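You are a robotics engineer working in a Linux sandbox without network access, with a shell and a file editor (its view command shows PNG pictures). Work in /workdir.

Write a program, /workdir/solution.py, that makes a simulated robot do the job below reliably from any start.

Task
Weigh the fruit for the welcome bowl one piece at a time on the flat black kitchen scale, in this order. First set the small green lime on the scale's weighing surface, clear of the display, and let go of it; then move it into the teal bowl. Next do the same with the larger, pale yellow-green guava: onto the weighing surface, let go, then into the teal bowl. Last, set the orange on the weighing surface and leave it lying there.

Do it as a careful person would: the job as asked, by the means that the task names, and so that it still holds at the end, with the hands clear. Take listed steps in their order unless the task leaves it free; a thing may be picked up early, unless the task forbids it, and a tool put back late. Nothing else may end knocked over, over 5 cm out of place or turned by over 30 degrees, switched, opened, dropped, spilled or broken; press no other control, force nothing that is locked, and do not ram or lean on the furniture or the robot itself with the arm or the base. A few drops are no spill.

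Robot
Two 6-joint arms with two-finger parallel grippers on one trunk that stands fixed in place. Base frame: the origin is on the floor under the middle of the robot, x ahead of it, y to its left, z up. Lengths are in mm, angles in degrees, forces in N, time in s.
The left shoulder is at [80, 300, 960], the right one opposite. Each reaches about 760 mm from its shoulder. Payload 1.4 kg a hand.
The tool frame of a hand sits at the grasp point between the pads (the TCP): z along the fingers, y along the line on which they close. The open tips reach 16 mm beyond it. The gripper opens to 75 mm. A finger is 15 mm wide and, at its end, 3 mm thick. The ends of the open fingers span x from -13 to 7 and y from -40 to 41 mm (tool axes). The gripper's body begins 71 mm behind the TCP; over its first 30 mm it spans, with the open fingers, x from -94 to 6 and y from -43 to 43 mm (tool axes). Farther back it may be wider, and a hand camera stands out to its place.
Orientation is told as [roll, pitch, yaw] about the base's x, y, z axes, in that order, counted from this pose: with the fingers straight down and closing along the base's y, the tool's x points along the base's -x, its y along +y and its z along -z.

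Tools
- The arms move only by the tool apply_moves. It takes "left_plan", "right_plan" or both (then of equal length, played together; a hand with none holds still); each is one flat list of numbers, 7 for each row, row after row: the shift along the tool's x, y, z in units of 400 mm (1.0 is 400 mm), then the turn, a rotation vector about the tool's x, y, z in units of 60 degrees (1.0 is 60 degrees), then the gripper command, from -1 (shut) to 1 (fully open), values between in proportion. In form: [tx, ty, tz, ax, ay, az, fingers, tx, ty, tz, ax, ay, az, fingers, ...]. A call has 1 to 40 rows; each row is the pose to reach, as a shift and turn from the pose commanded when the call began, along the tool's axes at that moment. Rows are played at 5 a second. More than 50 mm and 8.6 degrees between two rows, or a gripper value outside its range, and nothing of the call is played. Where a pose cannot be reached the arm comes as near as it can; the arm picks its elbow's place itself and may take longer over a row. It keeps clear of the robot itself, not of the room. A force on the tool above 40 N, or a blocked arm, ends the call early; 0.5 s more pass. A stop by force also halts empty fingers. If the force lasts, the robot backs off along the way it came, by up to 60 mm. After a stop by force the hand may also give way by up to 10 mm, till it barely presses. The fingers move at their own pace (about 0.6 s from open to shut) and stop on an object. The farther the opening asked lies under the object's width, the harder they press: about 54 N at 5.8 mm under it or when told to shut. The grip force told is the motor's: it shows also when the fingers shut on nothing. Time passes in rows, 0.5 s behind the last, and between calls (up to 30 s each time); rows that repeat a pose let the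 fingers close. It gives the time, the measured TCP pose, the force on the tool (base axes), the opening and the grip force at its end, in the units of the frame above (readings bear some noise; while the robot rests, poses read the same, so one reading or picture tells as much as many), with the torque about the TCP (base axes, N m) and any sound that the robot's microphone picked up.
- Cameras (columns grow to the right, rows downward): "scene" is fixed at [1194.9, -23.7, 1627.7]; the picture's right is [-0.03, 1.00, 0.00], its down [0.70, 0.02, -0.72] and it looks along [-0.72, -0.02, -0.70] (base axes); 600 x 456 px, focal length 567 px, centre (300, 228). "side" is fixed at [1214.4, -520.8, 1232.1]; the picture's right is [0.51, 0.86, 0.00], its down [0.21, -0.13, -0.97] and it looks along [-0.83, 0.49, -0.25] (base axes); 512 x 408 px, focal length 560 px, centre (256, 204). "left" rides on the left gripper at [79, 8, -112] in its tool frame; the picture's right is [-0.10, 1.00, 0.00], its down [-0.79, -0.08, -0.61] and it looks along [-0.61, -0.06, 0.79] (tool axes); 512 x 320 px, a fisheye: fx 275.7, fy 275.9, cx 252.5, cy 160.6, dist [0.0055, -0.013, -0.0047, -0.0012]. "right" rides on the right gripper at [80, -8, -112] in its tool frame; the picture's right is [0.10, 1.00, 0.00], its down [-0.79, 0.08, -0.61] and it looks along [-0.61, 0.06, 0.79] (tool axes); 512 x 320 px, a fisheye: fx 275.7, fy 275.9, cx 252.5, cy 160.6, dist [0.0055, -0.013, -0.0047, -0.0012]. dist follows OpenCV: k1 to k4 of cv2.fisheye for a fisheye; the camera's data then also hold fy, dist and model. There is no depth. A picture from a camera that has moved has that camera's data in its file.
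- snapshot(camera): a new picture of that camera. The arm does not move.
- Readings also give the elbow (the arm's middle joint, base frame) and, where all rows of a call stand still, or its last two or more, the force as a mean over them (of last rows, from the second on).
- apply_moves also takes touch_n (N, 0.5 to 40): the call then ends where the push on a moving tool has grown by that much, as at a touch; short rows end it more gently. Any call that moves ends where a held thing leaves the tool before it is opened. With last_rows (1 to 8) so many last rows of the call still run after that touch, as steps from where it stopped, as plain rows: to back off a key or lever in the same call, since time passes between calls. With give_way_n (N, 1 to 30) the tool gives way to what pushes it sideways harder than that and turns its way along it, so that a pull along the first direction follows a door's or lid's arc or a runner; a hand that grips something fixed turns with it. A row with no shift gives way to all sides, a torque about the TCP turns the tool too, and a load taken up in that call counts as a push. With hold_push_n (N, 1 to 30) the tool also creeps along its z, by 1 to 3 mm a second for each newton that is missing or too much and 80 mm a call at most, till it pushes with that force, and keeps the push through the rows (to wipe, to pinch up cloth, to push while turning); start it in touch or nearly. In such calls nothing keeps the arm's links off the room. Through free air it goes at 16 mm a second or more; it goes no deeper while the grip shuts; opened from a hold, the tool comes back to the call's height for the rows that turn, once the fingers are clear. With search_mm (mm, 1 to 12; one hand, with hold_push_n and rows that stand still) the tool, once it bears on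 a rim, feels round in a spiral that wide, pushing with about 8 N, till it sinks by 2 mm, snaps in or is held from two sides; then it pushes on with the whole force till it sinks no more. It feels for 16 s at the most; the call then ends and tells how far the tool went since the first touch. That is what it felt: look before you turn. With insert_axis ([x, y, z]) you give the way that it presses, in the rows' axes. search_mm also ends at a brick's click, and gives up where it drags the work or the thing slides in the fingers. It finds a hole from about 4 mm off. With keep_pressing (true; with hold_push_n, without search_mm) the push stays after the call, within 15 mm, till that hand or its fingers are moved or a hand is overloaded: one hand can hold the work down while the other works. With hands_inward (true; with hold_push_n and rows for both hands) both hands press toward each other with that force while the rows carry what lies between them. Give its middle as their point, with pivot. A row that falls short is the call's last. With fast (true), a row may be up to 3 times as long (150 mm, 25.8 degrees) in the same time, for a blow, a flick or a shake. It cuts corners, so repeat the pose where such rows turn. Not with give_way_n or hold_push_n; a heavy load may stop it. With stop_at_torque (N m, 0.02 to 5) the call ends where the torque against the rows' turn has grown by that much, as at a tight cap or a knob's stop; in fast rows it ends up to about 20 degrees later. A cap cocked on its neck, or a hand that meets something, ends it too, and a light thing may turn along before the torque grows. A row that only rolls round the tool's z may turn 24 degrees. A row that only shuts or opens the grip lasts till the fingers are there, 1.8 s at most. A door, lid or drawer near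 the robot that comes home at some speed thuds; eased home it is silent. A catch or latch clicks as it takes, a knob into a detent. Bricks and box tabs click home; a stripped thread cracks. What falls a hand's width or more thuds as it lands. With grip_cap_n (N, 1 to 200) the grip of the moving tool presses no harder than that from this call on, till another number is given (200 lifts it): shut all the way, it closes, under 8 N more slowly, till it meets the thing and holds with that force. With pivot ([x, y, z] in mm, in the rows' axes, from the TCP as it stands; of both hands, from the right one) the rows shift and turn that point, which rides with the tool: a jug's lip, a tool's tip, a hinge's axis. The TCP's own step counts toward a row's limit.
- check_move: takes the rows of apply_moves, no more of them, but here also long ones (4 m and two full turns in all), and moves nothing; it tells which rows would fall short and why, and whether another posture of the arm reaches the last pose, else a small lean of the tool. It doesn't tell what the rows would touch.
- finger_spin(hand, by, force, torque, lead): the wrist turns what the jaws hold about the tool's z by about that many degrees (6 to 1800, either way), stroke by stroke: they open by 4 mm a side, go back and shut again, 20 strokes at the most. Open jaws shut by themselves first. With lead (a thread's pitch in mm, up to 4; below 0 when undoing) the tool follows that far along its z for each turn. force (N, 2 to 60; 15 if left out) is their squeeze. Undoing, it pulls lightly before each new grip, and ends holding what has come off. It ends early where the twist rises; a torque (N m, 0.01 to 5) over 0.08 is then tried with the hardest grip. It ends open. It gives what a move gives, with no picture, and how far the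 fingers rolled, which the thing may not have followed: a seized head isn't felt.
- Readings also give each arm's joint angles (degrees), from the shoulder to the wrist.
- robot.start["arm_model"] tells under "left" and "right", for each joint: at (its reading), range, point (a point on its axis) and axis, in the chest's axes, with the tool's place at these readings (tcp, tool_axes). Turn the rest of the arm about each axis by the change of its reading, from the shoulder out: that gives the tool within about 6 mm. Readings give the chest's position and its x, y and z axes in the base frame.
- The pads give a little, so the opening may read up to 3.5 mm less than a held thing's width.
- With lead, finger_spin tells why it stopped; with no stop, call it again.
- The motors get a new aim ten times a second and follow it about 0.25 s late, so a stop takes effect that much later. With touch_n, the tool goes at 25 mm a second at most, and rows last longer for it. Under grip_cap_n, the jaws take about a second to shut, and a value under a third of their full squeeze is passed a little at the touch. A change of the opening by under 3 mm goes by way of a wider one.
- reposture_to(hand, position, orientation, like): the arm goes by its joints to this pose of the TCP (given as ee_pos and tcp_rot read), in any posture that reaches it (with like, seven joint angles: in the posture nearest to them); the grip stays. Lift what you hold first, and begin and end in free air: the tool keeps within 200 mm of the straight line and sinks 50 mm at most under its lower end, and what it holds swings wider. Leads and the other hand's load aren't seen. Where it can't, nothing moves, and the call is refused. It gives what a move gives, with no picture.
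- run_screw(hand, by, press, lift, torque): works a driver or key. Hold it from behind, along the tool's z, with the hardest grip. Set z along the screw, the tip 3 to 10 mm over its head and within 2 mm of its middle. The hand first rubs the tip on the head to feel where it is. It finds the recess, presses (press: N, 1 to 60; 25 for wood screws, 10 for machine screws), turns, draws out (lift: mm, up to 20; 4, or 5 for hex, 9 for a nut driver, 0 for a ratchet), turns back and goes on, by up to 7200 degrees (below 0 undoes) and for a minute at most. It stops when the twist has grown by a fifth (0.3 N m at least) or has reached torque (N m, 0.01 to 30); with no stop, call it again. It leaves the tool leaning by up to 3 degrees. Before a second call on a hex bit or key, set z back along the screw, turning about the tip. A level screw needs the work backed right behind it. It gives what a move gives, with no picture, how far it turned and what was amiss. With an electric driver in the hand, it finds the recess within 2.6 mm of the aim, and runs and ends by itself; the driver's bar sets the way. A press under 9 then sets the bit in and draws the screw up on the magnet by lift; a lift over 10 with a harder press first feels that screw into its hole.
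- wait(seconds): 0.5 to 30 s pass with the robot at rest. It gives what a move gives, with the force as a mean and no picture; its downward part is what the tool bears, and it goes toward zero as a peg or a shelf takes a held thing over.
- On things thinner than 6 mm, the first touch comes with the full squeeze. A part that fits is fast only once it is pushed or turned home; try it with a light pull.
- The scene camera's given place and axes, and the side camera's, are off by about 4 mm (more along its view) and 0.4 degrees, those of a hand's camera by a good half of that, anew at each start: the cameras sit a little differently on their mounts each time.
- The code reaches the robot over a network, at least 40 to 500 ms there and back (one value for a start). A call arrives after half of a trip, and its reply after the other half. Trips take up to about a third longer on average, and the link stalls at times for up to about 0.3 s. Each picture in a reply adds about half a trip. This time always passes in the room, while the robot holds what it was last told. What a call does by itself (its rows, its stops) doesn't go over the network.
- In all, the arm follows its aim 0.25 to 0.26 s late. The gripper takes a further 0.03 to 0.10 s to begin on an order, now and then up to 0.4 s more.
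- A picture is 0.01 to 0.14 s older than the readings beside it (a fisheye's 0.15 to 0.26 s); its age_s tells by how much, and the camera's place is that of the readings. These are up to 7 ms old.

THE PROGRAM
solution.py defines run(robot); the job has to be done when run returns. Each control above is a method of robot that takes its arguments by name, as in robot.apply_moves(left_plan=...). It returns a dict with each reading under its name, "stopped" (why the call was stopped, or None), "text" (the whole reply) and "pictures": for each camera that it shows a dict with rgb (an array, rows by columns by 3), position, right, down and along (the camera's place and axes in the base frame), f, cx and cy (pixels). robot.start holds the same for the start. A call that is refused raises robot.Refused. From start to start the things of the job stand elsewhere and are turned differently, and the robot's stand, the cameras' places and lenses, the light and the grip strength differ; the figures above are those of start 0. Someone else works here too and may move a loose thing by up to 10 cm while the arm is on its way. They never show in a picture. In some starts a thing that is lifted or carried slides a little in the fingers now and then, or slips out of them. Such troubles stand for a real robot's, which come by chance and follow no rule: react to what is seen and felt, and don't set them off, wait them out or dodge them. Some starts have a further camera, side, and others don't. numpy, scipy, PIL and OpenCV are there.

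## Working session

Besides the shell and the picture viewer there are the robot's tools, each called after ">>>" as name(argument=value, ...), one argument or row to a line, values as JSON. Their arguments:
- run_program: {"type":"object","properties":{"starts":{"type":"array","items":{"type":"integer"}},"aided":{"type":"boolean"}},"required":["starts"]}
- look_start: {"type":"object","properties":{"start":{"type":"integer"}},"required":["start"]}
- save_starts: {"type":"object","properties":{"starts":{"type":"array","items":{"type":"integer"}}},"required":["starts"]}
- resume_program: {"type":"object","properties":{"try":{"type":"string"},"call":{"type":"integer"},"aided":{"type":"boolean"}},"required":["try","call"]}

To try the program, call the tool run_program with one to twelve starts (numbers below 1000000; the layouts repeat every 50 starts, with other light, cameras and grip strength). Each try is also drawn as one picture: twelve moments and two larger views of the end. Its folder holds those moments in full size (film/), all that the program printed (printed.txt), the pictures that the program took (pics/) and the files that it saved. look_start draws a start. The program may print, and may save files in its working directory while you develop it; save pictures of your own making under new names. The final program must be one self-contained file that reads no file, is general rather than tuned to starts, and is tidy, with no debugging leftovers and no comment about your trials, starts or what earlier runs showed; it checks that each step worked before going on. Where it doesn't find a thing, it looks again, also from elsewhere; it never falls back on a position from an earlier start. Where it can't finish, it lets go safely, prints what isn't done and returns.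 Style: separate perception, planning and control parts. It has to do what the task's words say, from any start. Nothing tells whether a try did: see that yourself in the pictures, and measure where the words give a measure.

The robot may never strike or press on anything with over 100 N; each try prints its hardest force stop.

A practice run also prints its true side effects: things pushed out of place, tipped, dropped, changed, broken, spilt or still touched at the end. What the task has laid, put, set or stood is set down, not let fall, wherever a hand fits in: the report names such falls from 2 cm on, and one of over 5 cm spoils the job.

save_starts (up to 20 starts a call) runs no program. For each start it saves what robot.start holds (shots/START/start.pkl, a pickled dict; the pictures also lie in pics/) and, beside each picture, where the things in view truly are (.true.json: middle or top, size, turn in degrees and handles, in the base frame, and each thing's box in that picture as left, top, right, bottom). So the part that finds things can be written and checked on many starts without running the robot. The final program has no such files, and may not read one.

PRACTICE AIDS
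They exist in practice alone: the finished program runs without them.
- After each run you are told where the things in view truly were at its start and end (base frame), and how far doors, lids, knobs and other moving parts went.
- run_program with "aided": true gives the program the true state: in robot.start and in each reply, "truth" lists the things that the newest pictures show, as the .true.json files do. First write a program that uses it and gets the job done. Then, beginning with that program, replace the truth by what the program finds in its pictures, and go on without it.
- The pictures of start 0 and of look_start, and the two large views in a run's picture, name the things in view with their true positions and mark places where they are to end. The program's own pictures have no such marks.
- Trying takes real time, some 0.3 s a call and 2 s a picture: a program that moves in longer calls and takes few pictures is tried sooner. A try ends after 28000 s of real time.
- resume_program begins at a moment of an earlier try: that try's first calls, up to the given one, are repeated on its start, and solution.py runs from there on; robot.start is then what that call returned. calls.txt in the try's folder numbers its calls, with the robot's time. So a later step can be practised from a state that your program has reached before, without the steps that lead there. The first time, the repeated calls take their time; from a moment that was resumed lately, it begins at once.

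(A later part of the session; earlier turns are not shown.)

>>> run_program(
  starts=[45,46,47,48,518890,963439,199914,96441,543638,226440],
)

```text
start 45: the program ran to its end; ended at 239 s after 119 calls; force stops 0; side effects: none; picture: runs/029_start45/film.png
truly, at the start (base frame, mm): lime middle [511.0, 359.0, 893.0], turned -169.0 degrees; kitchen scale pan top [500.0, 40.0, 893.0], turned 180.0 degrees; welcome fruit bowl middle [736.0, 56.0, 906.0], turned 95.0 degrees; guava middle [622.0, -103.0, 904.0], turned 169.0 degrees; orange middle [448.0, -208.0, 909.0], turned -164.0 degrees; coffee bag middle [620.0, 688.0, 937.0], turned 75.0 degrees; gift basket middle [700.0, 478.0, 897.0], turned 94.0 degrees; rose wine bottle middle [648.0, -472.0, 1036.0], turned 122.0 degrees; kitchen scale middle [500.0, 58.0, 884.0], turned 180.0 degrees; kitchen scale tare button middle [445.0, 144.0, 894.0], slid to -0.0 (shut 0.0, open 2.0); bowl drawer middle [665.0, 512.0, 640.0], slid to 0.0 (shut 0.0, open 425.0); body lotion bottle middle [620.0, 230.0, 930.0], turned 75.0 degrees
truly, at the end (base frame, mm): lime middle [772.0, 39.0, 900.0], turned -38.0 degrees; kitchen scale pan top [500.0, 40.0, 893.0], turned -180.0 degrees; welcome fruit bowl middle [736.0, 56.0, 906.0], turned 95.0 degrees; guava middle [713.0, 58.0, 908.0], turned -141.0 degrees; orange middle [506.0, 47.0, 927.0], turned -139.0 degrees; kitchen scale tare button middle [445.0, 144.0, 894.0], slid to -0.0 (shut 0.0, open 2.0); kitchen scale middle [500.0, 58.0, 884.0], turned -180.0 degrees; body lotion bottle middle [620.0, 230.0, 930.0], turned 75.0 degrees; rose wine bottle middle [648.0, -472.0, 1036.0], turned 122.0 degrees; gift basket middle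 [700.0, 478.0, 897.0], turned 94.0 degrees
truly, parts that move: kitchen scale tare button slides from 0 (shut) to 2 (open) mm: -0 at the start, -0 to -0 on the way, -0 at the end; bowl drawer slides from 0 (shut) to 425 (open) mm: 0 at the start, 0 to 0 on the way, 0 at the end; gadget top drawer slides from 0 (shut) to 425 (open) mm: 0 at the start, 0 to 0 on the way, 0 at the end
Done: the lime and the guava are weighed and in the bowl, and the orange lies on the scale.

start 46: the program ran to its end; ended at 520 s after 260 calls; force stops 0; side effects: none; picture: runs/029_start46/film.png
truly, at the start (base frame, mm): lime middle [540.0, 169.0, 893.0], turned 8.0 degrees; kitchen scale pan top [521.0, -38.0, 893.0], turned 180.0 degrees; welcome fruit bowl middle [721.0, -20.0, 906.0], turned -10.0 degrees; guava middle [828.0, -216.0, 904.0], turned -161.0 degrees; orange middle [506.0, -290.0, 909.0], turned 89.0 degrees; kitchen scale tare button middle [466.0, 66.0, 894.0], slid to -0.0 (shut 0.0, open 2.0); body lotion bottle middle [620.0, 180.0, 930.0], turned 75.0 degrees; kitchen scale middle [521.0, -20.0, 884.0], turned 180.0 degrees; rose wine bottle middle [648.0, -522.0, 1036.0], turned 122.0 degrees; gift basket middle [721.0, 400.0, 897.0], turned 94.0 degrees
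truly, at the end (base frame, mm): lime middle [761.0, -32.0, 900.0], turned -92.0 degrees; kitchen scale pan top [521.0, -38.0, 893.0], turned -180.0 degrees; welcome fruit bowl middle [721.0, -20.0, 906.0], turned -10.0 degrees; guava middle [828.0, -216.0, 904.0], turned -162.0 degrees; orange middle [487.0, -397.0, 909.0], turned 78.0 degrees; kitchen scale tare button middle [466.0, 66.0, 894.0], slid to -0.0 (shut 0.0, open 2.0); body lotion bottle middle [620.0, 180.0, 930.0], turned 75.0 degrees; kitchen scale middle [521.0, -20.0, 884.0], turned -180.0 degrees; rose wine bottle middle [648.0, -522.0, 1036.0], turned 122.0 degrees; gift basket middle [721.0, 400.0, 897.0], turned 94.0 degrees
truly, parts that move: kitchen scale tare button slides from 0 (shut) to 2 (open) mm: -0 at the start, -0 to -0 on the way, -0 at the end; gadget top drawer slides from 0 (shut) to 425 (open) mm: 0 at the start, 0 to 0 on the way, 0 at the end; bowl drawer slides from 0 (shut) to 425 (open) mm: 0 at the start, 0 to 0 on the way, 0 at the end; bottle drawer slides from 0 (shut) to 425 (open) mm: 0 at the start, 0 to 0 on the way, 0 at the end
Stopped: no arm can take the guava to the scale.
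Not done: guava to the scale, guava to the bowl, orange to the scale

start 47: the program ran to its end; ended at 274 s after 120 calls; force stops 0; side effects: none; picture: runs/029_start47/film.png
truly, at the start (base frame, mm): lime middle [413.0, 281.0, 893.0], turned -101.0 degrees; kitchen scale pan top [500.0, 1.0, 893.0], turned 180.0 degrees; welcome fruit bowl middle [700.0, 19.0, 906.0], turned -10.0 degrees; guava middle [710.0, -242.0, 904.0], turned 35.0 degrees; orange middle [492.0, -238.0, 909.0], turned 100.0 degrees; coffee bag middle [620.0, 649.0, 937.0], turned 75.0 degrees; gift basket middle [700.0, 439.0, 897.0], turned 94.0 degrees; kitchen scale middle [500.0, 19.0, 884.0], turned 180.0 degrees; bowl drawer middle [665.0, 462.0, 640.0], slid to 0.0 (shut 0.0, open 425.0); rose wine bottle middle [648.0, -522.0, 1036.0], turned 122.0 degrees; kitchen scale tare button middle [445.0, 105.0, 894.0], slid to -0.0 (shut 0.0, open 2.0); body lotion bottle middle [620.0, 180.0, 930.0], turned 75.0 degrees
truly, at the end (base frame, mm): lime middle [703.0, -12.0, 900.0], turned -132.0 degrees; kitchen scale pan top [500.0, 1.0, 893.0], turned -180.0 degrees; welcome fruit bowl middle [700.0, 19.0, 906.0], turned -10.0 degrees; guava middle [694.0, 53.0, 908.0], turned 64.0 degrees; orange middle [503.0, 4.0, 927.0], turned 128.0 degrees; kitchen scale tare button middle [445.0, 105.0, 894.0], slid to -0.0 (shut 0.0, open 2.0); body lotion bottle middle [620.0, 180.0, 930.0], turned 75.0 degrees; kitchen scale middle [500.0, 19.0, 884.0], turned -180.0 degrees; rose wine bottle middle [648.0, -522.0, 1036.0], turned 122.0 degrees; gift basket middle [700.0, 439.0, 897.0], turned 94.0 degrees
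truly, parts that move: bowl drawer slides from 0 (shut) to 425 (open) mm: 0 at the start, 0 to 0 on the way, 0 at the end; kitchen scale tare button slides from 0 (shut) to 2 (open) mm: -0 at the start, -0 to -0 on the way, -0 at the end; gadget top drawer slides from 0 (shut) to 425 (open) mm: 0 at the start, 0 to 0 on the way, 0 at the end
Done: the lime and the guava are weighed and in the bowl, and the orange lies on the scale.

start 48: the program ran to its end; ended at 225 s after 123 calls; force stops 0; side effects: lime was let fall 4 cm into its place; picture: runs/029_start48/film.png
truly, at the start (base frame, mm): lime middle [556.0, 202.0, 893.0], turned 14.0 degrees; kitchen scale pan top [500.0, -63.0, 893.0], turned 180.0 degrees; welcome fruit bowl middle [745.0, -7.0, 906.0], turned -106.0 degrees; guava middle [673.0, -215.0, 904.0], turned -147.0 degrees; orange middle [523.0, -291.0, 909.0], turned 143.0 degrees; kitchen scale tare button middle [445.0, 41.0, 894.0], slid to -0.0 (shut 0.0, open 2.0); kitchen scale middle [500.0, -45.0, 884.0], turned 180.0 degrees; body lotion bottle middle [620.0, 180.0, 930.0], turned 75.0 degrees; gift basket middle [700.0, 375.0, 897.0], turned 94.0 degrees; rose wine bottle middle [648.0, -522.0, 1036.0], turned 122.0 degrees; coffee bag middle [620.0, 585.0, 937.0], turned 75.0 degrees
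truly, at the end (base frame, mm): lime middle [718.0, -31.0, 899.0], turned 37.0 degrees; kitchen scale pan top [500.0, -63.0, 893.0], turned -180.0 degrees; welcome fruit bowl middle [745.0, -7.0, 906.0], turned -106.0 degrees; guava middle [732.0, 16.0, 908.0], turned -90.0 degrees; orange middle [502.0, -62.0, 927.0], turned 170.0 degrees; kitchen scale tare button middle [445.0, 41.0, 894.0], slid to -0.0 (shut 0.0, open 2.0); kitchen scale middle [500.0, -45.0, 884.0], turned -180.0 degrees; body lotion bottle middle [620.0, 180.0, 930.0], turned 75.0 degrees; rose wine bottle middle [648.0, -522.0, 1036.0], turned 122.0 degrees; gift basket middle [700.0, 375.0, 897.0], turned 94.0 degrees; coffee bag middle [620.0, 585.0, 937.0], turned 75.0 degrees
truly, parts that move: kitchen scale tare button slides from 0 (shut) to 2 (open) mm: -0 at the start, -0 to -0 on the way, -0 at the end; bowl drawer slides from 0 (shut) to 425 (open) mm: 0 at the start, 0 to 0 on the way, 0 at the end; gadget top drawer slides from 0 (shut) to 425 (open) mm: 0 at the start, 0 to 0 on the way, 0 at the end; bottle drawer slides from 0 (shut) to 425 (open) mm: 0 at the start, 0 to 0 on the way, 0 at the end
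Done: the lime and the guava are weighed and in the bowl, and the orange lies on the scale.

start 518890: the program ran to its end; ended at 241 s after 119 calls; force stops 0; side effects: none; picture: runs/029_start518890/film.png
truly, at the start (base frame, mm): lime middle [538.0, 66.0, 893.0], turned -42.0 degrees; kitchen scale pan top [500.0, -139.0, 893.0], turned 180.0 degrees; welcome fruit bowl middle [700.0, -121.0, 906.0], turned -10.0 degrees; guava middle [633.0, -309.0, 904.0], turned -170.0 degrees; orange middle [464.0, -315.0, 909.0], turned 57.0 degrees; kitchen scale middle [500.0, -121.0, 884.0], turned 180.0 degrees; kitchen scale tare button middle [445.0, -35.0, 894.0], slid to -0.0 (shut 0.0, open 2.0); body lotion bottle middle [620.0, 130.0, 930.0], turned 75.0 degrees; coffee bag middle [620.0, 509.0, 937.0], turned 75.0 degrees; gift basket middle [700.0, 299.0, 897.0], turned 94.0 degrees
truly, at the end (base frame, mm): lime middle [713.0, -122.0, 899.0], turned -56.0 degrees; kitchen scale pan top [500.0, -139.0, 893.0], turned -180.0 degrees; welcome fruit bowl middle [700.0, -121.0, 906.0], turned -9.0 degrees; guava middle [666.0, -130.0, 910.0], turned -147.0 degrees; orange middle [504.0, -139.0, 927.0], turned 81.0 degrees; kitchen scale middle [500.0, -121.0, 884.0], turned -180.0 degrees; kitchen scale tare button middle [445.0, -35.0, 894.0], slid to -0.0 (shut 0.0, open 2.0); body lotion bottle middle [620.0, 130.0, 930.0], turned 75.0 degrees; coffee bag middle [620.0, 509.0, 937.0], turned 75.0 degrees; gift basket middle [700.0, 299.0, 897.0], turned 94.0 degrees; rose wine bottle middle [648.0, -572.0, 1036.0], turned 122.0 degrees
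truly, parts that move: kitchen scale tare button slides from 0 (shut) to 2 (open) mm: -0 at the start, -0 to -0 on the way, -0 at the end; gadget top drawer slides from 0 (shut) to 425 (open) mm: 0 at the start, 0 to 0 on the way, 0 at the end; bottle drawer slides from 0 (shut) to 425 (open) mm: 0 at the start, 0 to 0 on the way, 0 at the end
Done: the lime and the guava are weighed and in the bowl, and the orange lies on the scale.

start 963439: the program ran to its end; ended at 222 s after 123 calls; force stops 0; side effects: none; picture: runs/029_start963439/film.png
truly, at the start (base frame, mm): lime middle [538.0, 238.0, 893.0], turned -146.0 degrees; kitchen scale pan top [477.0, -38.0, 893.0], turned 180.0 degrees; welcome fruit bowl middle [743.0, -67.0, 906.0], turned -107.0 degrees; guava middle [622.0, -334.0, 904.0], turned 46.0 degrees; orange middle [491.0, -330.0, 909.0], turned -160.0 degrees; kitchen scale tare button middle [422.0, 66.0, 894.0], slid to -0.0 (shut 0.0, open 2.0); kitchen scale middle [477.0, -20.0, 884.0], turned 180.0 degrees; body lotion bottle middle [620.0, 180.0, 930.0], turned 75.0 degrees; gift basket middle [677.0, 400.0, 897.0], turned 94.0 degrees; rose wine bottle middle [648.0, -522.0, 1036.0], turned 122.0 degrees; coffee bag middle [597.0, 610.0, 937.0], turned 75.0 degrees
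truly, at the end (base frame, mm): lime middle [774.0, -43.0, 900.0], turned 58.0 degrees; kitchen scale pan top [477.0, -38.0, 893.0], turned -180.0 degrees; welcome fruit bowl middle [743.0, -67.0, 906.0], turned -107.0 degrees; guava middle [729.0, -73.0, 910.0], turned 52.0 degrees; orange middle [479.0, -38.0, 927.0], turned -126.0 degrees; kitchen scale tare button middle [422.0, 66.0, 894.0], slid to -0.0 (shut 0.0, open 2.0); body lotion bottle middle [620.0, 180.0, 930.0], turned 75.0 degrees; kitchen scale middle [477.0, -20.0, 884.0], turned -180.0 degrees; gift basket middle [677.0, 400.0, 897.0], turned 94.0 degrees; rose wine bottle middle [648.0, -522.0, 1036.0], turned 122.0 degrees; coffee bag middle [597.0, 610.0, 937.0], turned 75.0 degrees
truly, parts that move: kitchen scale tare button slides from 0 (shut) to 2 (open) mm: -0 at the start, -0 to -0 on the way, -0 at the end; bowl drawer slides from 0 (shut) to 425 (open) mm: 0 at the start, 0 to 0 on the way, 0 at the end; gadget top drawer slides from 0 (shut) to 425 (open) mm: 0 at the start, 0 to 0 on the way, 0 at the end; bottle drawer slides from 0 (shut) to 425 (open) mm: 0 at the start, 0 to 0 on the way, 0 at the end
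Done: the lime and the guava are weighed and in the bowl, and the orange lies on the scale.

start 199914: the program ran to its end; ended at 230 s after 124 calls; force stops 0; side effects: none; picture: runs/029_start199914/film.png
truly, at the start (base frame, mm): lime middle [526.0, 174.0, 893.0], turned -73.0 degrees; kitchen scale pan top [500.0, -17.0, 893.0], turned 180.0 degrees; welcome fruit bowl middle [747.0, 46.0, 906.0], turned 86.0 degrees; guava middle [653.0, -278.0, 904.0], turned -22.0 degrees; orange middle [480.0, -229.0, 909.0], turned 93.0 degrees; kitchen scale tare button middle [445.0, 87.0, 894.0], slid to -0.0 (shut 0.0, open 2.0); body lotion bottle middle [620.0, 230.0, 930.0], turned 75.0 degrees; kitchen scale middle [500.0, 1.0, 884.0], turned 180.0 degrees; rose wine bottle middle [648.0, -472.0, 1036.0], turned 122.0 degrees; gift basket middle [700.0, 421.0, 897.0], turned 94.0 degrees
truly, at the end (base frame, mm): lime middle [786.0, 38.0, 902.0], turned -161.0 degrees; kitchen scale pan top [500.0, -17.0, 893.0], turned -180.0 degrees; welcome fruit bowl middle [747.0, 46.0, 906.0], turned 86.0 degrees; guava middle [737.0, 37.0, 910.0], turned 60.0 degrees; orange middle [503.0, -16.0, 927.0], turned 117.0 degrees; kitchen scale tare button middle [445.0, 87.0, 894.0], slid to -0.0 (shut 0.0, open 2.0); body lotion bottle middle [620.0, 230.0, 930.0], turned 75.0 degrees; kitchen scale middle [500.0, 1.0, 884.0], turned -180.0 degrees; rose wine bottle middle [648.0, -472.0, 1036.0], turned 122.0 degrees; gift basket middle [700.0, 421.0, 897.0], turned 94.0 degrees
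truly, parts that move: kitchen scale tare button slides from 0 (shut) to 2 (open) mm: -0 at the start, -0 to -0 on the way, -0 at the end; gadget top drawer slides from 0 (shut) to 425 (open) mm: 0 at the start, 0 to 0 on the way, 0 at the end; bowl drawer slides from 0 (shut) to 425 (open) mm: 0 at the start, 0 to 0 on the way, 0 at the end; bottle drawer slides from 0 (shut) to 425 (open) mm: 0 at the start, 0 to 0 on the way, 0 at the end
Done: the lime and the guava are weighed and in the bowl, and the orange lies on the scale.

start 96441: the program ran to its end; ended at 228 s after 125 calls; force stops 0; side effects: none; picture: runs/029_start96441/film.png
truly, at the start (base frame, mm): lime middle [453.0, 250.0, 893.0], turned 2.0 degrees; kitchen scale pan top [500.0, -7.0, 893.0], turned 180.0 degrees; welcome fruit bowl middle [743.0, 33.0, 906.0], turned -88.0 degrees; guava middle [645.0, -270.0, 904.0], turned -165.0 degrees; orange middle [644.0, -153.0, 909.0], turned 9.0 degrees; kitchen scale tare button middle [445.0, 97.0, 894.0], slid to -0.0 (shut 0.0, open 2.0); body lotion bottle middle [620.0, 180.0, 930.0], turned 75.0 degrees; kitchen scale middle [500.0, 11.0, 884.0], turned 180.0 degrees; gift basket middle [700.0, 431.0, 897.0], turned 94.0 degrees; rose wine bottle middle [648.0, -522.0, 1036.0], turned 122.0 degrees
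truly, at the end (base frame, mm): lime middle [781.0, 13.0, 902.0], turned 22.0 degrees; kitchen scale pan top [500.0, -7.0, 893.0], turned -180.0 degrees; welcome fruit bowl middle [743.0, 33.0, 906.0], turned -88.0 degrees; guava middle [726.0, 32.0, 908.0], turned -118.0 degrees; orange middle [501.0, -6.0, 927.0], turned 26.0 degrees; kitchen scale tare button middle [445.0, 97.0, 894.0], slid to -0.0 (shut 0.0, open 2.0); body lotion bottle middle [620.0, 180.0, 930.0], turned 75.0 degrees; kitchen scale middle [500.0, 11.0, 884.0], turned -180.0 degrees; rose wine bottle middle [648.0, -522.0, 1036.0], turned 122.0 degrees; gift basket middle [700.0, 431.0, 897.0], turned 94.0 degrees
truly, parts that move: kitchen scale tare button slides from 0 (shut) to 2 (open) mm: -0 at the start, -0 to -0 on the way, -0 at the end; bowl drawer slides from 0 (shut) to 425 (open) mm: 0 at the start, 0 to 0 on the way, 0 at the end; gadget top drawer slides from 0 (shut) to 425 (open) mm: 0 at the start, 0 to 0 on the way, 0 at the end
Done: the lime and the guava are weighed and in the bowl, and the orange lies on the scale.

start 543638: the program ran to its end; ended at 230 s after 121 calls; force stops 0; side effects: lime was let fall 2 cm into its place; picture: runs/029_start543638/film.png
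truly, at the start (base frame, mm): lime middle [516.0, 310.0, 893.0], turned 83.0 degrees; kitchen scale pan top [500.0, 2.0, 893.0], turned 180.0 degrees; welcome fruit bowl middle [712.0, 27.0, 906.0], turned -177.0 degrees; guava middle [614.0, -182.0, 904.0], turned 21.0 degrees; orange middle [495.0, -149.0, 909.0], turned -96.0 degrees; kitchen scale tare button middle [445.0, 106.0, 894.0], slid to -0.0 (shut 0.0, open 2.0); body lotion bottle middle [620.0, 180.0, 930.0], turned 75.0 degrees; kitchen scale middle [500.0, 20.0, 884.0], turned 180.0 degrees; gift basket middle [700.0, 440.0, 897.0], turned 94.0 degrees; rose wine bottle middle [648.0, -522.0, 1036.0], turned 122.0 degrees
truly, at the end (base frame, mm): lime middle [699.0, -8.0, 901.0], turned -170.0 degrees; kitchen scale pan top [500.0, 2.0, 893.0], turned -180.0 degrees; welcome fruit bowl middle [712.0, 27.0, 906.0], turned -177.0 degrees; guava middle [696.0, 43.0, 908.0], turned 73.0 degrees; orange middle [504.0, 7.0, 927.0], turned -84.0 degrees; kitchen scale tare button middle [445.0, 106.0, 894.0], slid to -0.0 (shut 0.0, open 2.0); body lotion bottle middle [620.0, 180.0, 930.0], turned 75.0 degrees; kitchen scale middle [500.0, 20.0, 884.0], turned -180.0 degrees; rose wine bottle middle [648.0, -522.0, 1036.0], turned 122.0 degrees; gift basket middle [700.0, 440.0, 897.0], turned 94.0 degrees
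truly, parts that move: kitchen scale tare button slides from 0 (shut) to 2 (open) mm: -0 at the start, -0 to -0 on the way, -0 at the end; bowl drawer slides from 0 (shut) to 425 (open) mm: 0 at the start, 0 to 0 on the way, 0 at the end; gadget top drawer slides from 0 (shut) to 425 (open) mm: 0 at the start, 0 to 0 on the way, 0 at the end
Done: the lime and the guava are weighed and in the bowl, and the orange lies on the scale.

start 226440: the program ran to its end; ended at 221 s after 127 calls; force stops 0; side effects: none; picture: runs/029_start226440/film.png
truly, at the start (base frame, mm): lime middle [538.0, 66.0, 893.0], turned -42.0 degrees; kitchen scale pan top [500.0, -139.0, 893.0], turned 180.0 degrees; welcome fruit bowl middle [700.0, -121.0, 906.0], turned -10.0 degrees; guava middle [633.0, -309.0, 904.0], turned -170.0 degrees; orange middle [464.0, -315.0, 909.0], turned 57.0 degrees; kitchen scale middle [500.0, -121.0, 884.0], turned 180.0 degrees; kitchen scale tare button middle [445.0, -35.0, 894.0], slid to -0.0 (shut 0.0, open 2.0); body lotion bottle middle [620.0, 130.0, 930.0], turned 75.0 degrees; coffee bag middle [620.0, 509.0, 937.0], turned 75.0 degrees; gift basket middle [700.0, 299.0, 897.0], turned 94.0 degrees
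truly, at the end (base frame, mm): lime middle [713.0, -120.0, 901.0], turned -72.0 degrees; kitchen scale pan top [500.0, -139.0, 893.0], turned -180.0 degrees; welcome fruit bowl middle [700.0, -121.0, 906.0], turned -10.0 degrees; guava middle [661.0, -132.0, 910.0], turned -139.0 degrees; orange middle [503.0, -137.0, 927.0], turned 79.0 degrees; kitchen scale middle [500.0, -121.0, 884.0], turned -180.0 degrees; kitchen scale tare button middle [445.0, -35.0, 894.0], slid to -0.0 (shut 0.0, open 2.0); body lotion bottle middle [620.0, 130.0, 930.0], turned 75.0 degrees; coffee bag middle [620.0, 509.0, 937.0], turned 75.0 degrees; gift basket middle [700.0, 299.0, 897.0], turned 94.0 degrees; rose wine bottle middle [648.0, -572.0, 1036.0], turned 122.0 degrees
truly, parts that move: kitchen scale tare button slides from 0 (shut) to 2 (open) mm: -0 at the start, -0 to -0 on the way, -0 at the end; gadget top drawer slides from 0 (shut) to 425 (open) mm: 0 at the start, 0 to 0 on the way, 0 at the end
Done: the lime and the guava are weighed and in the bowl, and the orange lies on the scale.
```

View /workdir/runs/029_start46/film.png

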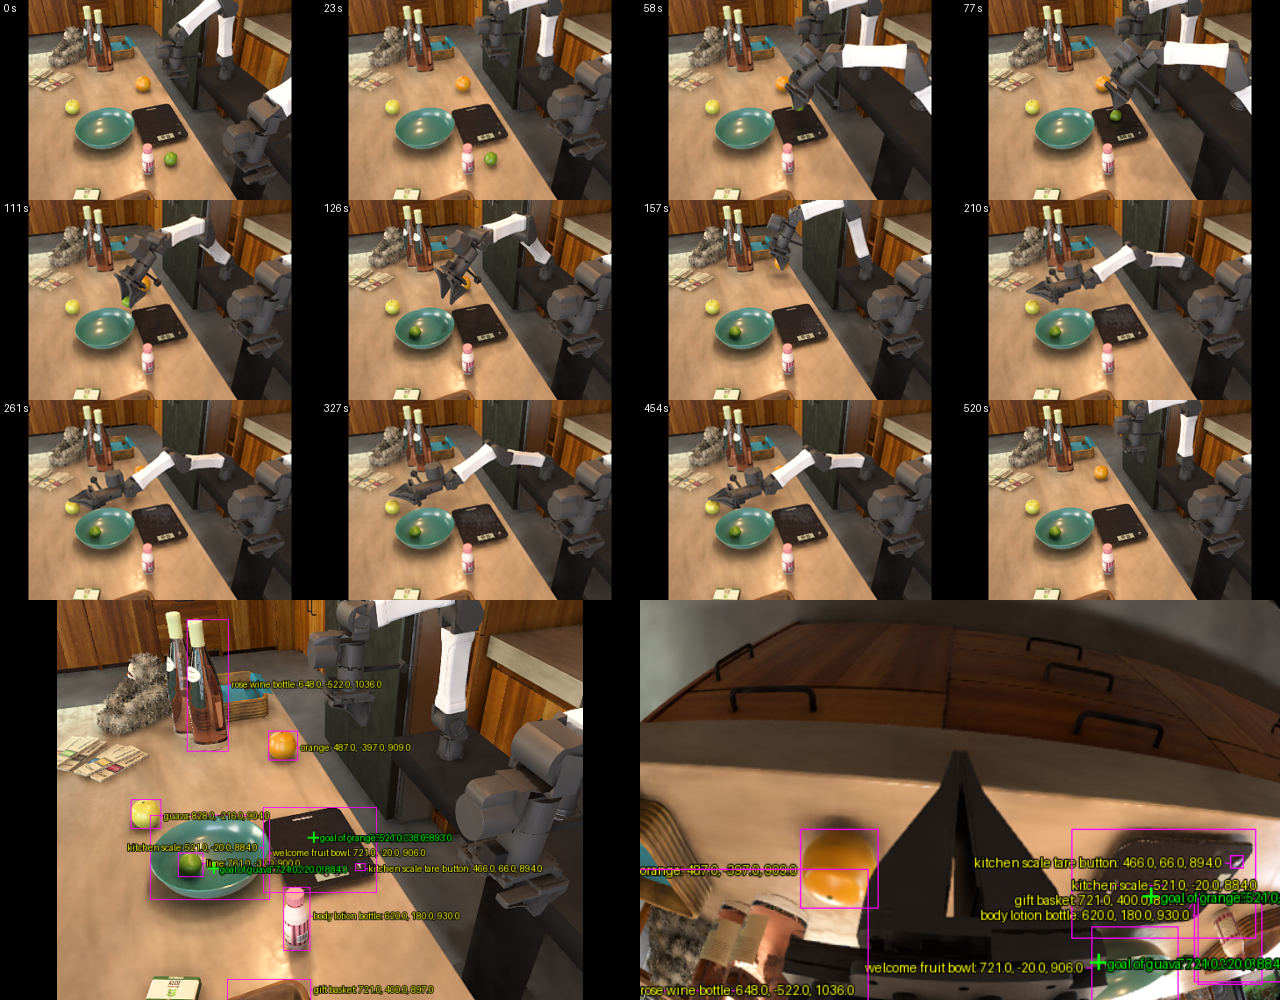

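```bash
cd /workdir; ls runs/029_start46 runs/029_start46/pics | head -150 | tr '\n' ' '; echo; sed -n 50,262p runs/029_start46/calls.txt | cut -c1-110 | awk 'NR%1==0' | head -90
```

```text
runs/029_start46: calls.txt film film.png pics printed.txt solution.py  runs/029_start46/pics: 000_left.json 000_left.png 000_right.json 000_right.png 000_scene.json 000_scene.png 000_side.json 000_side.png 008_right.json 008_right.png 010_right.json 010_right.png 015_left.json 015_left.png 018_left.json 018_left.png 019_scene.json 019_scene.png 022_left.json 022_left.png 024_left.json 024_left.png 033_scene.json 033_scene.png 034_left.json 034_left.png 042_left.json 042_left.png 044_left.json 044_left.png 045_scene.json 045_scene.png 049_right.json 049_right.png 052_right.json 052_right.png 060_scene.json 060_scene.png 061_right.json 061_right.png 069_scene.json 069_scene.png 070_scene.json 070_scene.png 071_scene.json 071_scene.png 072_side.json 072_side.png 075_right.json 075_right.png 078_right.json 078_right.png 086_scene.json 086_scene.png 087_right.json 087_right.png 094_right.json 094_right.png 096_right.json 096_right.png 099_right.json 099_right.png 103_right.json 103_right.png 110_right.json 110_right.png 112_right.json 112_right.png 115_right.json 115_right.png 117_right.json 117_right.png 125_right.json 125_right.png 127_right.json 127_right.png 129_right.json 129_right.png 132_right.json 132_right.png 139_right.json 139_right.png 141_right.json 141_right.png 143_right.json 143_right.png 145_right.json 145_right.png 151_right.json 151_right.png 153_right.json 153_right.png 155_right.json 155_right.png 159_right.json 159_right.png 165_right.json 165_right.png 168_right.json 168_right.png 170_right.json 170_right.png 172_right.json 172_right.png 178_right.json 178_right.png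 180_right.json 180_right.png 182_right.json 182_right.png 184_right.json 184_right.png 190_right.json 190_right.png 192_right.json 192_right.png 194_right.json 194_right.png 196_right.json 196_right.png 202_right.json 202_right.png 204_right.json 204_right.png 206_right.json 206_right.png 209_right.json 209_right.png 215_right.json 215_right.png 217_right.json 217_right.png 219_right.json 219_right.png 223_right.json 223_right.png 229_right.json 229_right.png 231_right.json 231_right.png 233_right.json 
50 123.2 s apply_moves
51 125.2 s wait
52 125.7 s snapshot
53 127.0 s snapshot
54 130.8 s snapshot
55 132.2 s snapshot
56 137.7 s apply_moves
57 138.2 s snapshot
58 141.7 s apply_moves
59 143.3 s apply_moves
60 143.8 s snapshot
61 147.6 s apply_moves
62 149.6 s apply_moves
63 151.2 s apply_moves
64 153.4 s apply_moves
65 156.7 s apply_moves
66 157.2 s snapshot
67 158.5 s snapshot
68 161.9 s apply_moves
69 163.7 s apply_moves
70 166.1 s apply_moves
71 168.7 s apply_moves
72 170.6 s wait
73 171.1 s snapshot
74 173.9 s wait
75 174.4 s snapshot
76 184.3 s apply_moves
77 184.8 s snapshot
78 187.7 s apply_moves
79 189.4 s apply_moves
80 190.9 s apply_moves
81 191.4 s snapshot
82 193.8 s apply_moves
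83 195.6 s apply_moves
84 197.6 s apply_moves
85 199.8 s apply_moves
86 201.8 s wait
87 202.4 s snapshot
88 205.0 s wait
89 205.5 s snapshot
90 209.5 s apply_moves
91 210.0 s snapshot
92 212.7 s apply_moves
93 213.3 s snapshot
94 215.6 s apply_moves
95 217.3 s apply_moves
96 219.1 s apply_moves
97 220.9 s apply_moves
98 222.9 s apply_moves
99 224.9 s wait
100 225.4 s snapshot
101 228.2 s wait
102 228.6 s snapshot
103 232.4 s apply_moves
104 232.9 s snapshot
105 235.6 s apply_moves
106 236.1 s snapshot
107 238.4 s apply_moves
108 240.4 s apply_moves
109 242.3 s apply_moves
110 244.4 s apply_moves
111 246.4 s wait
112 246.9 s snapshot
113 249.7 s wait
114 250.2 s snapshot
115 254.2 s apply_moves
116 254.8 s snapshot
117 257.7 s apply_moves
118 258.2 s snapshot
119 260.6 s apply_moves
120 262.4 s apply_moves
121 264.4 s apply_moves
122 266.3 s wait
123 266.8 s snapshot
124 269.4 s wait
125 269.9 s snapshot
126 273.4 s apply_moves
127 273.8 s snapshot
128 276.6 s apply_moves
129 278.3 s apply_moves
130 278.9 s snapshot
131 281.2 s apply_moves
132 283.1 s apply_moves
133 285.0 s apply_moves
134 287.0 s apply_moves
135 289.1 s wait
136 289.6 s snapshot
137 292.2 s wait
138 292.7 s snapshot
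139 297.0 s apply_moves
```

```bash
cd /workdir && cat parts/p4_plan.py
```

```text
# ======================================================================================
# Planning
# ======================================================================================

class Room:
    """The counter and the known things on it as obstacles."""

    DOUBT = {"bottle": 8.0, "bowl": 0.0}
    FLANKS = (590.0, 415.0)    # the counter beyond this x and this far out to the sides isn't surveyed
    PARKED = (420.0, 90.0)     # a parked arm takes the room up to this x, and this far inward from its shoulder

    def __init__(self, belief, without=()):
        self.belief = belief
        self.places = {name: belief.place(name) for name in belief.known - set(without)}
        self.flank = max([self.FLANKS[1]] + [abs(belief.place(name)[1]) + 75 for name in without])

    def to_surfaces(self, points):
        over = points[..., 2] - COUNTER_Z
        distance = np.maximum(COUNTER_FRONT - points[..., 0], over)
        if "scale" in self.places:
            outside = np.concatenate([np.abs(self.belief.on_scale(points)) - SCALE_HALF,
                                      over[..., None] - SCALE_HEIGHT], -1)
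            to_scale = np.linalg.norm(np.maximum(outside, 0), axis=-1) + np.minimum(outside.max(-1), 0)
            distance = np.minimum(distance, to_scale)
        return distance

    def to_things(self, points):
        distance = np.maximum(self.FLANKS[0] - points[..., 0], self.flank - np.abs(points[..., 1])) + 10
        for name, place in self.places.items():
            if name != "scale":
                distance = np.minimum(distance, distance_to(name, points - place) - self.DOUBT.get(name, 2.0))
        return distance

    def to_all(self, points):
        return np.minimum(self.to_surfaces(points), self.to_things(points))

    def arm_gap(self, side, q, opening):
        """How clear an arm is of everything, the other arm included. The fingers may come closer than the rest."""
        centres, radii, is_finger = self.belief.arms[side].balls(q, opening)
        other = self.belief.arms[SIDES[1 - SIDES.index(side)]].base[1]
        inward = abs(other) - np.sign(other) * centres[..., 1]
        parked = np.maximum(centres[..., 0] - self.PARKED[0], inward - self.PARKED[1]) - radii
        surfaces = (self.to_surfaces(centres) - radii) * np.where(is_finger, 3, 1)
        things = (self.to_things(centres) - radii) * np.where(is_finger, 2, 1)
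        return np.minimum(np.minimum(surfaces, things), parked).min(-1)


@dataclass
class Hold:
    """A fruit in a hand."""
    name: str
    offset: np.ndarray = None     # its middle in the tool frame
    upright: np.ndarray = None    # the direction that was up when it lay, in the tool frame


@dataclass
class Stance:
    """How a hand stands at a fruit. While a search runs, the arrays hold many stances."""
    side: str
    centre: np.ndarray       # of the fruit
    axes: np.ndarray
    offset: np.ndarray       # the fruit's middle in the tool frame
    way: np.ndarray          # from where the hand comes
    opening: float
    numbers: np.ndarray      # what the search varied
    cost: float = 0.0

    def pose(self, back):
        return self.centre - act(self.axes, self.offset) + back * self.way, self.axes


def cheapest(cost, low, high, near=None):
    """The cheapest point in a box, by differential evolution. With near, it keeps close to that point."""
    random, count, span = np.random.default_rng(0), 60, np.maximum(high - low, 1e-9)
    if near is None:
        points, anchor, pull = random.uniform(low, high, (8 * count, len(low))), low, 0.0
    else:
        anchor, pull = np.clip(near, low, high), 150.0
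        points = np.clip(anchor + np.linspace(0, 0.08, count)[:, None] * span * random.normal(size=(count, len(low))),
                         low, high)

    def rating(points):
        return cost(points) + pull * (((points - anchor) / span) ** 2).sum(1)

    ratings = rating(points)
    order = np.argsort(ratings)[:count]
    points, ratings = points[order], ratings[order]
    for _ in range(110):
        if np.median(ratings) - ratings.min() < 0.3:
            break
        leaders = points[random.choice(np.argsort(ratings)[:count // 5], count)]
        steps = leaders - points + random.permutation(points) - random.permutation(points)
        steps *= random.uniform(0.3, 0.9, (count, 1)) * (random.random(steps.shape) < 0.85)
        children = np.clip(points + steps, low, high)
        tried = rating(children)
        better = tried < ratings
        points[better], ratings[better] = children[better], tried[better]
    best = points[ratings.argmin()]
    return best, cost(best[None])[0]


class Planner:
    """Finds stances and routes for the arms, in true joint angles."""

    LEAST_BEND = 11 * DEG    # a straighter elbow doesn't hold its place
    LEAST_GAP = 4.0
    ROUTE_GAP = 30.0
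    STRAINED = 45.0          # the cost from which a better stance is worth some work
    BARRED = 1000.0          # the cost from which a stance can't be used
    PICK_STAND_OFF = 100.0
    PUT_STAND_OFF = 55.0
    ROLL_STAND_OFF = 35.0
    HIGHEST_RELEASE = 36.0   # over the bowl's wall; that high only over another fruit, or where no hand fits in
    EASY_REACH = 695.0       # from the arm's base
    FARTHEST_PICK = 745.0
    VIEWING_TILT = 35 * DEG  # up to this tilt the hand's camera sees a fruit from above
    PAD_MIDDLE = np.array([-3.0, 0.0, 0.0])
    PAD_RANGE = np.array([[-5.0, 0.0, 0.0], [1.5, 0.0, 9.0]])
    TURN_RANGE = np.array([[0, -40, -100], [80, 40, 100]]) * DEG    # tilt, yaw and roll
    RISE = np.array([0, -1, 0, 1, 0, 0])    # the joints' motion that lifts the hand without turning it

    def __init__(self, belief):
        self.belief = belief
        self.distrust = dict.fromkeys(SIDES, 0.0)    # a cost for an arm that has already tried the present step

    def joints(self, side, tcp, axes):
        """Joint vectors for poses, and the elbow's bend, which is below zero where the arm can't take them."""
        arm = self.belief.arms[side]
        q = arm.solve(tcp, axes)
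        motor = self.belief.motor_joints(side, q)
        bend = np.minimum(q[..., 2], motor[..., 2]) - arm.straight
        bend = bend - np.linalg.norm(arm.pose(q)[0] - tcp, axis=-1) * DEG / 2
        return q, np.minimum(bend, 10 * (np.minimum(motor - arm.low, arm.high - motor).min(-1) - 2 * DEG))

    def strain(self, stance, room, distance, carried=None):
        """The cost of coming close to things and of stretching the arm on the way into stances."""
        back = np.array([0, 0.15, 0.35, 0.6, 1.0])[:, None] * distance
        tcp, axes = stance.pose(back[..., None])
        q, bend = self.joints(stance.side, tcp, axes)
        gap, bend = room.arm_gap(stance.side, q, stance.opening).min(0), bend.min(0)
        cost = 30 * (np.maximum(22 - gap, 0) / 18) ** 2 + 20 * (np.maximum(28 - bend / DEG, 0) / 17) ** 2
        breach = np.maximum(self.LEAST_GAP - gap, 0) + np.maximum(self.LEAST_BEND - bend, 0) / DEG
        if carried:
            fruit_gap = room.to_all(tcp + act(axes, stance.offset)) - FRUITS[carried].height
            cramped = np.maximum(np.minimum(0.25 * back, 8) - fruit_gap, 0).max(0)
            cost, breach = cost + 2 * cramped ** 2, breach + np.maximum(cramped - 7, 0)
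        return cost + self.BARRED * ((breach > 0) + breach)

    def search(self, side, ranges, opening, cost, like, locate=np.copy):
        """The cheapest stance, or None. The ranges give the lowest and the highest of the fruit's spot, its offset,
        the hand's turns and the steepness of its way; locate makes the fruit's middle from the spot."""
        def build(numbers):
            centre, offset, (tilt, yaw, roll, steep) = locate(numbers[..., :3]), numbers[..., 3:6], numbers.T[6:]
            axes = hand_axes(self.belief.arms[side].azimuth(centre) + yaw, tilt, roll)
            way = unit(steep[..., None] * UP - (1 - steep[..., None]) * axes[..., 2])
            return Stance(side, centre, axes, offset.copy(), way, opening, numbers)

        numbers, least = cheapest(lambda numbers: cost(build(numbers)), *np.column_stack(ranges), like and like.numbers)
        if least < self.BARRED:
            return replace(build(numbers), cost=least)
        return like and self.search(side, ranges, opening, cost, None, locate)

    def awkwardness(self, stance, hold):
        """The cost of a hand that is turned askew, or that holds a fruit otherwise than wished."""
        tilt, yaw, roll = stance.numbers.T[6:9] / DEG
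        cost = ((tilt - 25) / 25) ** 2 + 3 * (yaw / 30) ** 2 + 4 * (roll / 90) ** 2 + 30 * stance.axes[:, 2, 1] ** 2
        cost += (stance.offset - (self.PAD_MIDDLE if hold.offset is None else hold.offset)) ** 2 @ [0.6, 0, 0.2]
        return cost if hold.upright is None else cost + 25 * (1 - stance.axes[:, 2] @ hold.upright)

    def pick(self, side, hold, like=None):
        """A stance to take a fruit where it lies, so that it is then held about as wished."""
        room, place = Room(self.belief, [hold.name]), self.belief.place(hold.name)

        def cost(stance):
            askew = 3 * stance.numbers[:, 9]
            low_view = np.minimum(np.maximum(stance.numbers[:, 6] - self.VIEWING_TILT, 0) / DEG / 2, 8)
            return self.strain(stance, room, self.PICK_STAND_OFF) + self.awkwardness(stance, hold) + askew + low_view

        opening = min(2 * FRUITS[hold.name].radius + 22, FULL_OPENING)
        return self.search(side, ([place, place], self.PAD_RANGE, self.TURN_RANGE, [0, 0.3]), opening, cost, like)

    def nearer_arm(self, name):
        return min(self.belief.arms.values(), key=lambda arm: arm.radius(self.belief.place(name)))

    def loose_fruit(self, besides):
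        names = self.belief.known & set(FRUITS) - {besides}
        return [name for name in names if self.belief.carrier(self.belief.place(name)) == "counter"]

    def to_lane(self, name, points):
        """Distance, seen from above, from the line along which an arm reaches for a fruit."""
        lane = np.linspace(self.belief.place(name), self.nearer_arm(name).base, 100)[:50]
        return np.linalg.norm((points[..., None, :] - lane)[..., :2], axis=-1).min(-1)

    def blocker(self, name, stance):
        """Another fruit that cramps a stance at this one or, with no stance, lies on the way to it; or None."""
        for other in self.loose_fruit(name):
            place = self.belief.place(other)
            if stance is None:
                gap = self.to_lane(name, place) - 90
            else:
                arm = self.belief.arms[stance.side]
                centres, radii, _ = arm.balls(arm.solve(*stance.pose(0)), stance.opening)
                gap = (distance_to(other, centres - place) - radii).min()
            if gap < 18:
                return other
        return None

    # Each landing gives the range of spots for a fruit, its middle for each spot, and the cost of such stances.

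    def landing_on_scale(self, side, name):
        """Spots are shifts from the middle of the weighing surface."""
        middle = self.belief.place("scale") + turn(2, self.belief.heading("scale"))[:, :2] @ PAN_CENTRE
        middle[2] = self.belief.rest_height(name, middle)[0]
        return ([[-25, -25, 0], [25, 25, 0]], lambda spots: middle + spots,
                lambda stance: 0.03 * (stance.numbers[:, :2] ** 2).sum(1))

    def landing_in_bowl(self, side, name):
        """Spots are a distance from the bowl's axis, a direction and a gap over the bowl's wall."""
        middle = self.belief.place("bowl")
        toward_arm = self.belief.arms[side].azimuth(middle) + np.pi

        def locate(spots):
            across, direction, gap = spots.T
            return middle + np.stack([across * np.cos(toward_arm + direction), across * np.sin(toward_arm + direction),
                                      height_in_bowl(name, across) + gap], -1)

        def descent(stance):
            rolled = stance.centre[:, 2] - middle[2] - height_in_bowl(name, 0.0)
            fallen = Room(self.belief, [name]).to_all(stance.centre) - FRUITS[name].radius
            return 0.025 * rolled ** 2 + 0.25 * np.maximum(fallen, 0) ** 2 + 0.05 * stance.numbers[:, 2] ** 2

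        return [[0, -np.pi, 0], [BOWL_INSIDE - 3, np.pi, self.HIGHEST_RELEASE]], locate, descent

    def landing_on_counter(self, side, name):
        """Spots are shifts from a place before the arm; they are to be clear of other things and of their lanes."""
        fruit, room = FRUITS[name], Room(self.belief, [name])
        middle = np.array([COUNTER_FRONT + 110, self.belief.arms[side].base[1], COUNTER_Z + fruit.height])

        def crowding(stance):
            beside_scale = np.maximum(np.abs(self.belief.on_scale(stance.centre)) - SCALE_HALF, 0)
            gaps = [np.linalg.norm(beside_scale, axis=1), room.to_things(stance.centre)]
            gaps += [self.to_lane(other, stance.centre) - 60 for other in self.loose_fruit(name)]
            short = np.maximum(fruit.radius + 50 - np.min(gaps, 0), 0)
            return 0.05 * short ** 2 + 0.0002 * (stance.numbers[:, :2] ** 2).sum(1)

        return [[-40, -190, 0], [60, 190, 0]], lambda spots: middle + spots, crowding

    def put(self, side, hold, target, like=None):
        """A stance to set a fruit down on the scale, in the bowl or out of the way on the counter."""
        landings = {"scale": self.landing_on_scale, "bowl": self.landing_in_bowl, "counter": self.landing_on_counter}
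        room, (spots, locate, landing_cost) = Room(self.belief, [hold.name]), landings[target](side, hold.name)

        def cost(stance):
            strain = self.strain(stance, room, self.PUT_STAND_OFF, hold.name)
            return strain + self.awkwardness(stance, hold) + landing_cost(stance) - 2 * stance.numbers[:, 9]

        opening = min(2 * FRUITS[hold.name].radius + (4 if target == "bowl" else 12), FULL_OPENING)
        offsets = self.PAD_RANGE if hold.offset is None else [hold.offset] * 2
        return self.search(side, (spots, offsets, self.TURN_RANGE, [0.1, 0.8]), opening, cost, like, locate)

    def touches_down(self, name, stance):
        return Room(self.belief, [name]).to_all(stance.centre) < FRUITS[name].radius + 3

    def move(self, name, target):
        """The stance to take a fruit with the arm and grip that can best bring it to the target, or None."""
        best, best_cost = None, np.inf
        for side in [self.nearer_arm(name).side] if target == "counter" else SIDES:
            if self.belief.arms[side].radius(self.belief.place(name)) < self.FARTHEST_PICK:
                put = self.put(side, Hold(name), target)
                wish = put and Hold(name, put.offset, put.axes[2] if target != "bowl" else None)
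                pick = put and self.pick(side, wish)
                if pick and pick.cost + put.cost + self.distrust[side] < best_cost:
                    best, best_cost = pick, pick.cost + put.cost + self.distrust[side]
        return best

    @staticmethod
    def stroke(axes, offset):
        """How far a finger can be drawn back over a fruit, which rolls half as far, and still lie on it."""
        return -2 * np.maximum(FINGERTIP - 6 - offset[..., 2:], 3) * unit(axes[..., 2] * [1, 1, 0])

    def roll(self, name, like=None):
        """A stance with the back of a shut finger on top of a far fruit, to roll it closer, or None."""
        room, place, arm = Room(self.belief, [name]), self.belief.place(name), self.nearer_arm(name)
        if arm.radius(place) < self.EASY_REACH:
            return None

        def cost(stance):
            tilt, yaw = stance.numbers.T[6:8] / DEG
            drawn = replace(stance, centre=stance.centre + self.stroke(stance.axes, stance.offset) - 4 * UP)
            strain = np.maximum(*(self.strain(end, room, self.ROLL_STAND_OFF) for end in (stance, drawn)))
            return strain + 3 * (stance.offset[:, 2] + 10) + yaw ** 2 / 8 + (tilt - 80) ** 2 / 10

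        stances = []
        for sign in (1, -1) if like is None else [np.sign(like.numbers[8])]:
            offsets = [[-3, -sign * (FRUITS[name].radius + 4), z] for z in (-10, FINGERTIP - 3)]
            turns = np.array([[65, -12, 90 * sign], [88, 12, 90 * sign]]) * DEG
            stances.append(self.search(arm.side, ([place, place], offsets, turns, [1, 1]), 0.0, cost, like))
        return min(filter(None, stances), key=lambda stance: stance.cost, default=None)

    def viewpoint(self, side, inward, radius, tilt):
        """Joints that hold the hand's camera over the counter; inward is the swing toward the middle."""
        arm = self.belief.arms[side]
        heading = inward * DEG * (1 if side == "right" else -1)
        tcp = arm.base + radius * turn(2, heading)[:, 0]
        tcp[2] = COUNTER_Z + 165
        return arm.solve(tcp, hand_axes(heading, tilt * DEG, 0.0))

    def lift(self, side, height):
        """A joint path that lifts the hand from where it is."""
        q, arm = self.belief.true_joints(side), self.belief.arms[side]
        return np.linspace(q, q + self.RISE * height / arm.radius(arm.chain(q)[0][2]), 3)

    def route(self, side, goal, hold):
        """A joint path from the present pose that arches as little as keeps it clear."""
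        arm, start = self.belief.arms[side], self.belief.true_joints(side)
        room = Room(self.belief, [hold.name] if hold else [])
        progress = np.linspace(0, 1, 31)
        lifts = np.arange(0, 41, 2.0)
        paths = start + np.outer(ease(progress), goal - start)
        paths = paths + lifts[:, None, None] * DEG * np.outer(np.sin(np.pi * progress), self.RISE)
        motor = np.clip(self.belief.motor_joints(side, paths), arm.low + 2 * DEG, arm.high - 2 * DEG)
        paths = self.belief.true_joints(side, motor)
        gaps = room.arm_gap(side, paths, self.belief.openings[side])
        tcp, axes = arm.pose(paths)
        if hold:
            gaps = np.minimum(gaps, room.to_all(tcp + act(axes, hold.offset)) - FRUITS[hold.name].radius)
        from_ends = [gaps[0, k] + 0.3 * np.linalg.norm((tcp - tcp[0, k])[..., :2], axis=-1) for k in (0, -1)]
        shortfall = np.maximum(np.minimum(self.ROUTE_GAP, np.minimum(*from_ends)) - gaps, 0).max(1)
        return paths[np.argmin(shortfall + 0.6 * lifts)]

    def reachable(self, side, pose):
        q, bend = self.joints(side, *pose)
        if bend < -2 * DEG:
            raise Setback("a pose is out of reach")
        shortage = max(self.LEAST_BEND - 2 * DEG - bend, 0)
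        return q + shortage * np.array([0, -0.5, 1, -0.5, 0, 0]) * (q[2] < 45 * DEG)

    def line(self, side, pose):
        """A joint path that takes the TCP straight to a pose nearby."""
        arm = self.belief.arms[side]
        points, axes = arm.pose(np.linspace(self.belief.true_joints(side), self.reachable(side, pose), 9))
        return arm.solve(np.linspace(points[0], points[-1], 9), axes)
```

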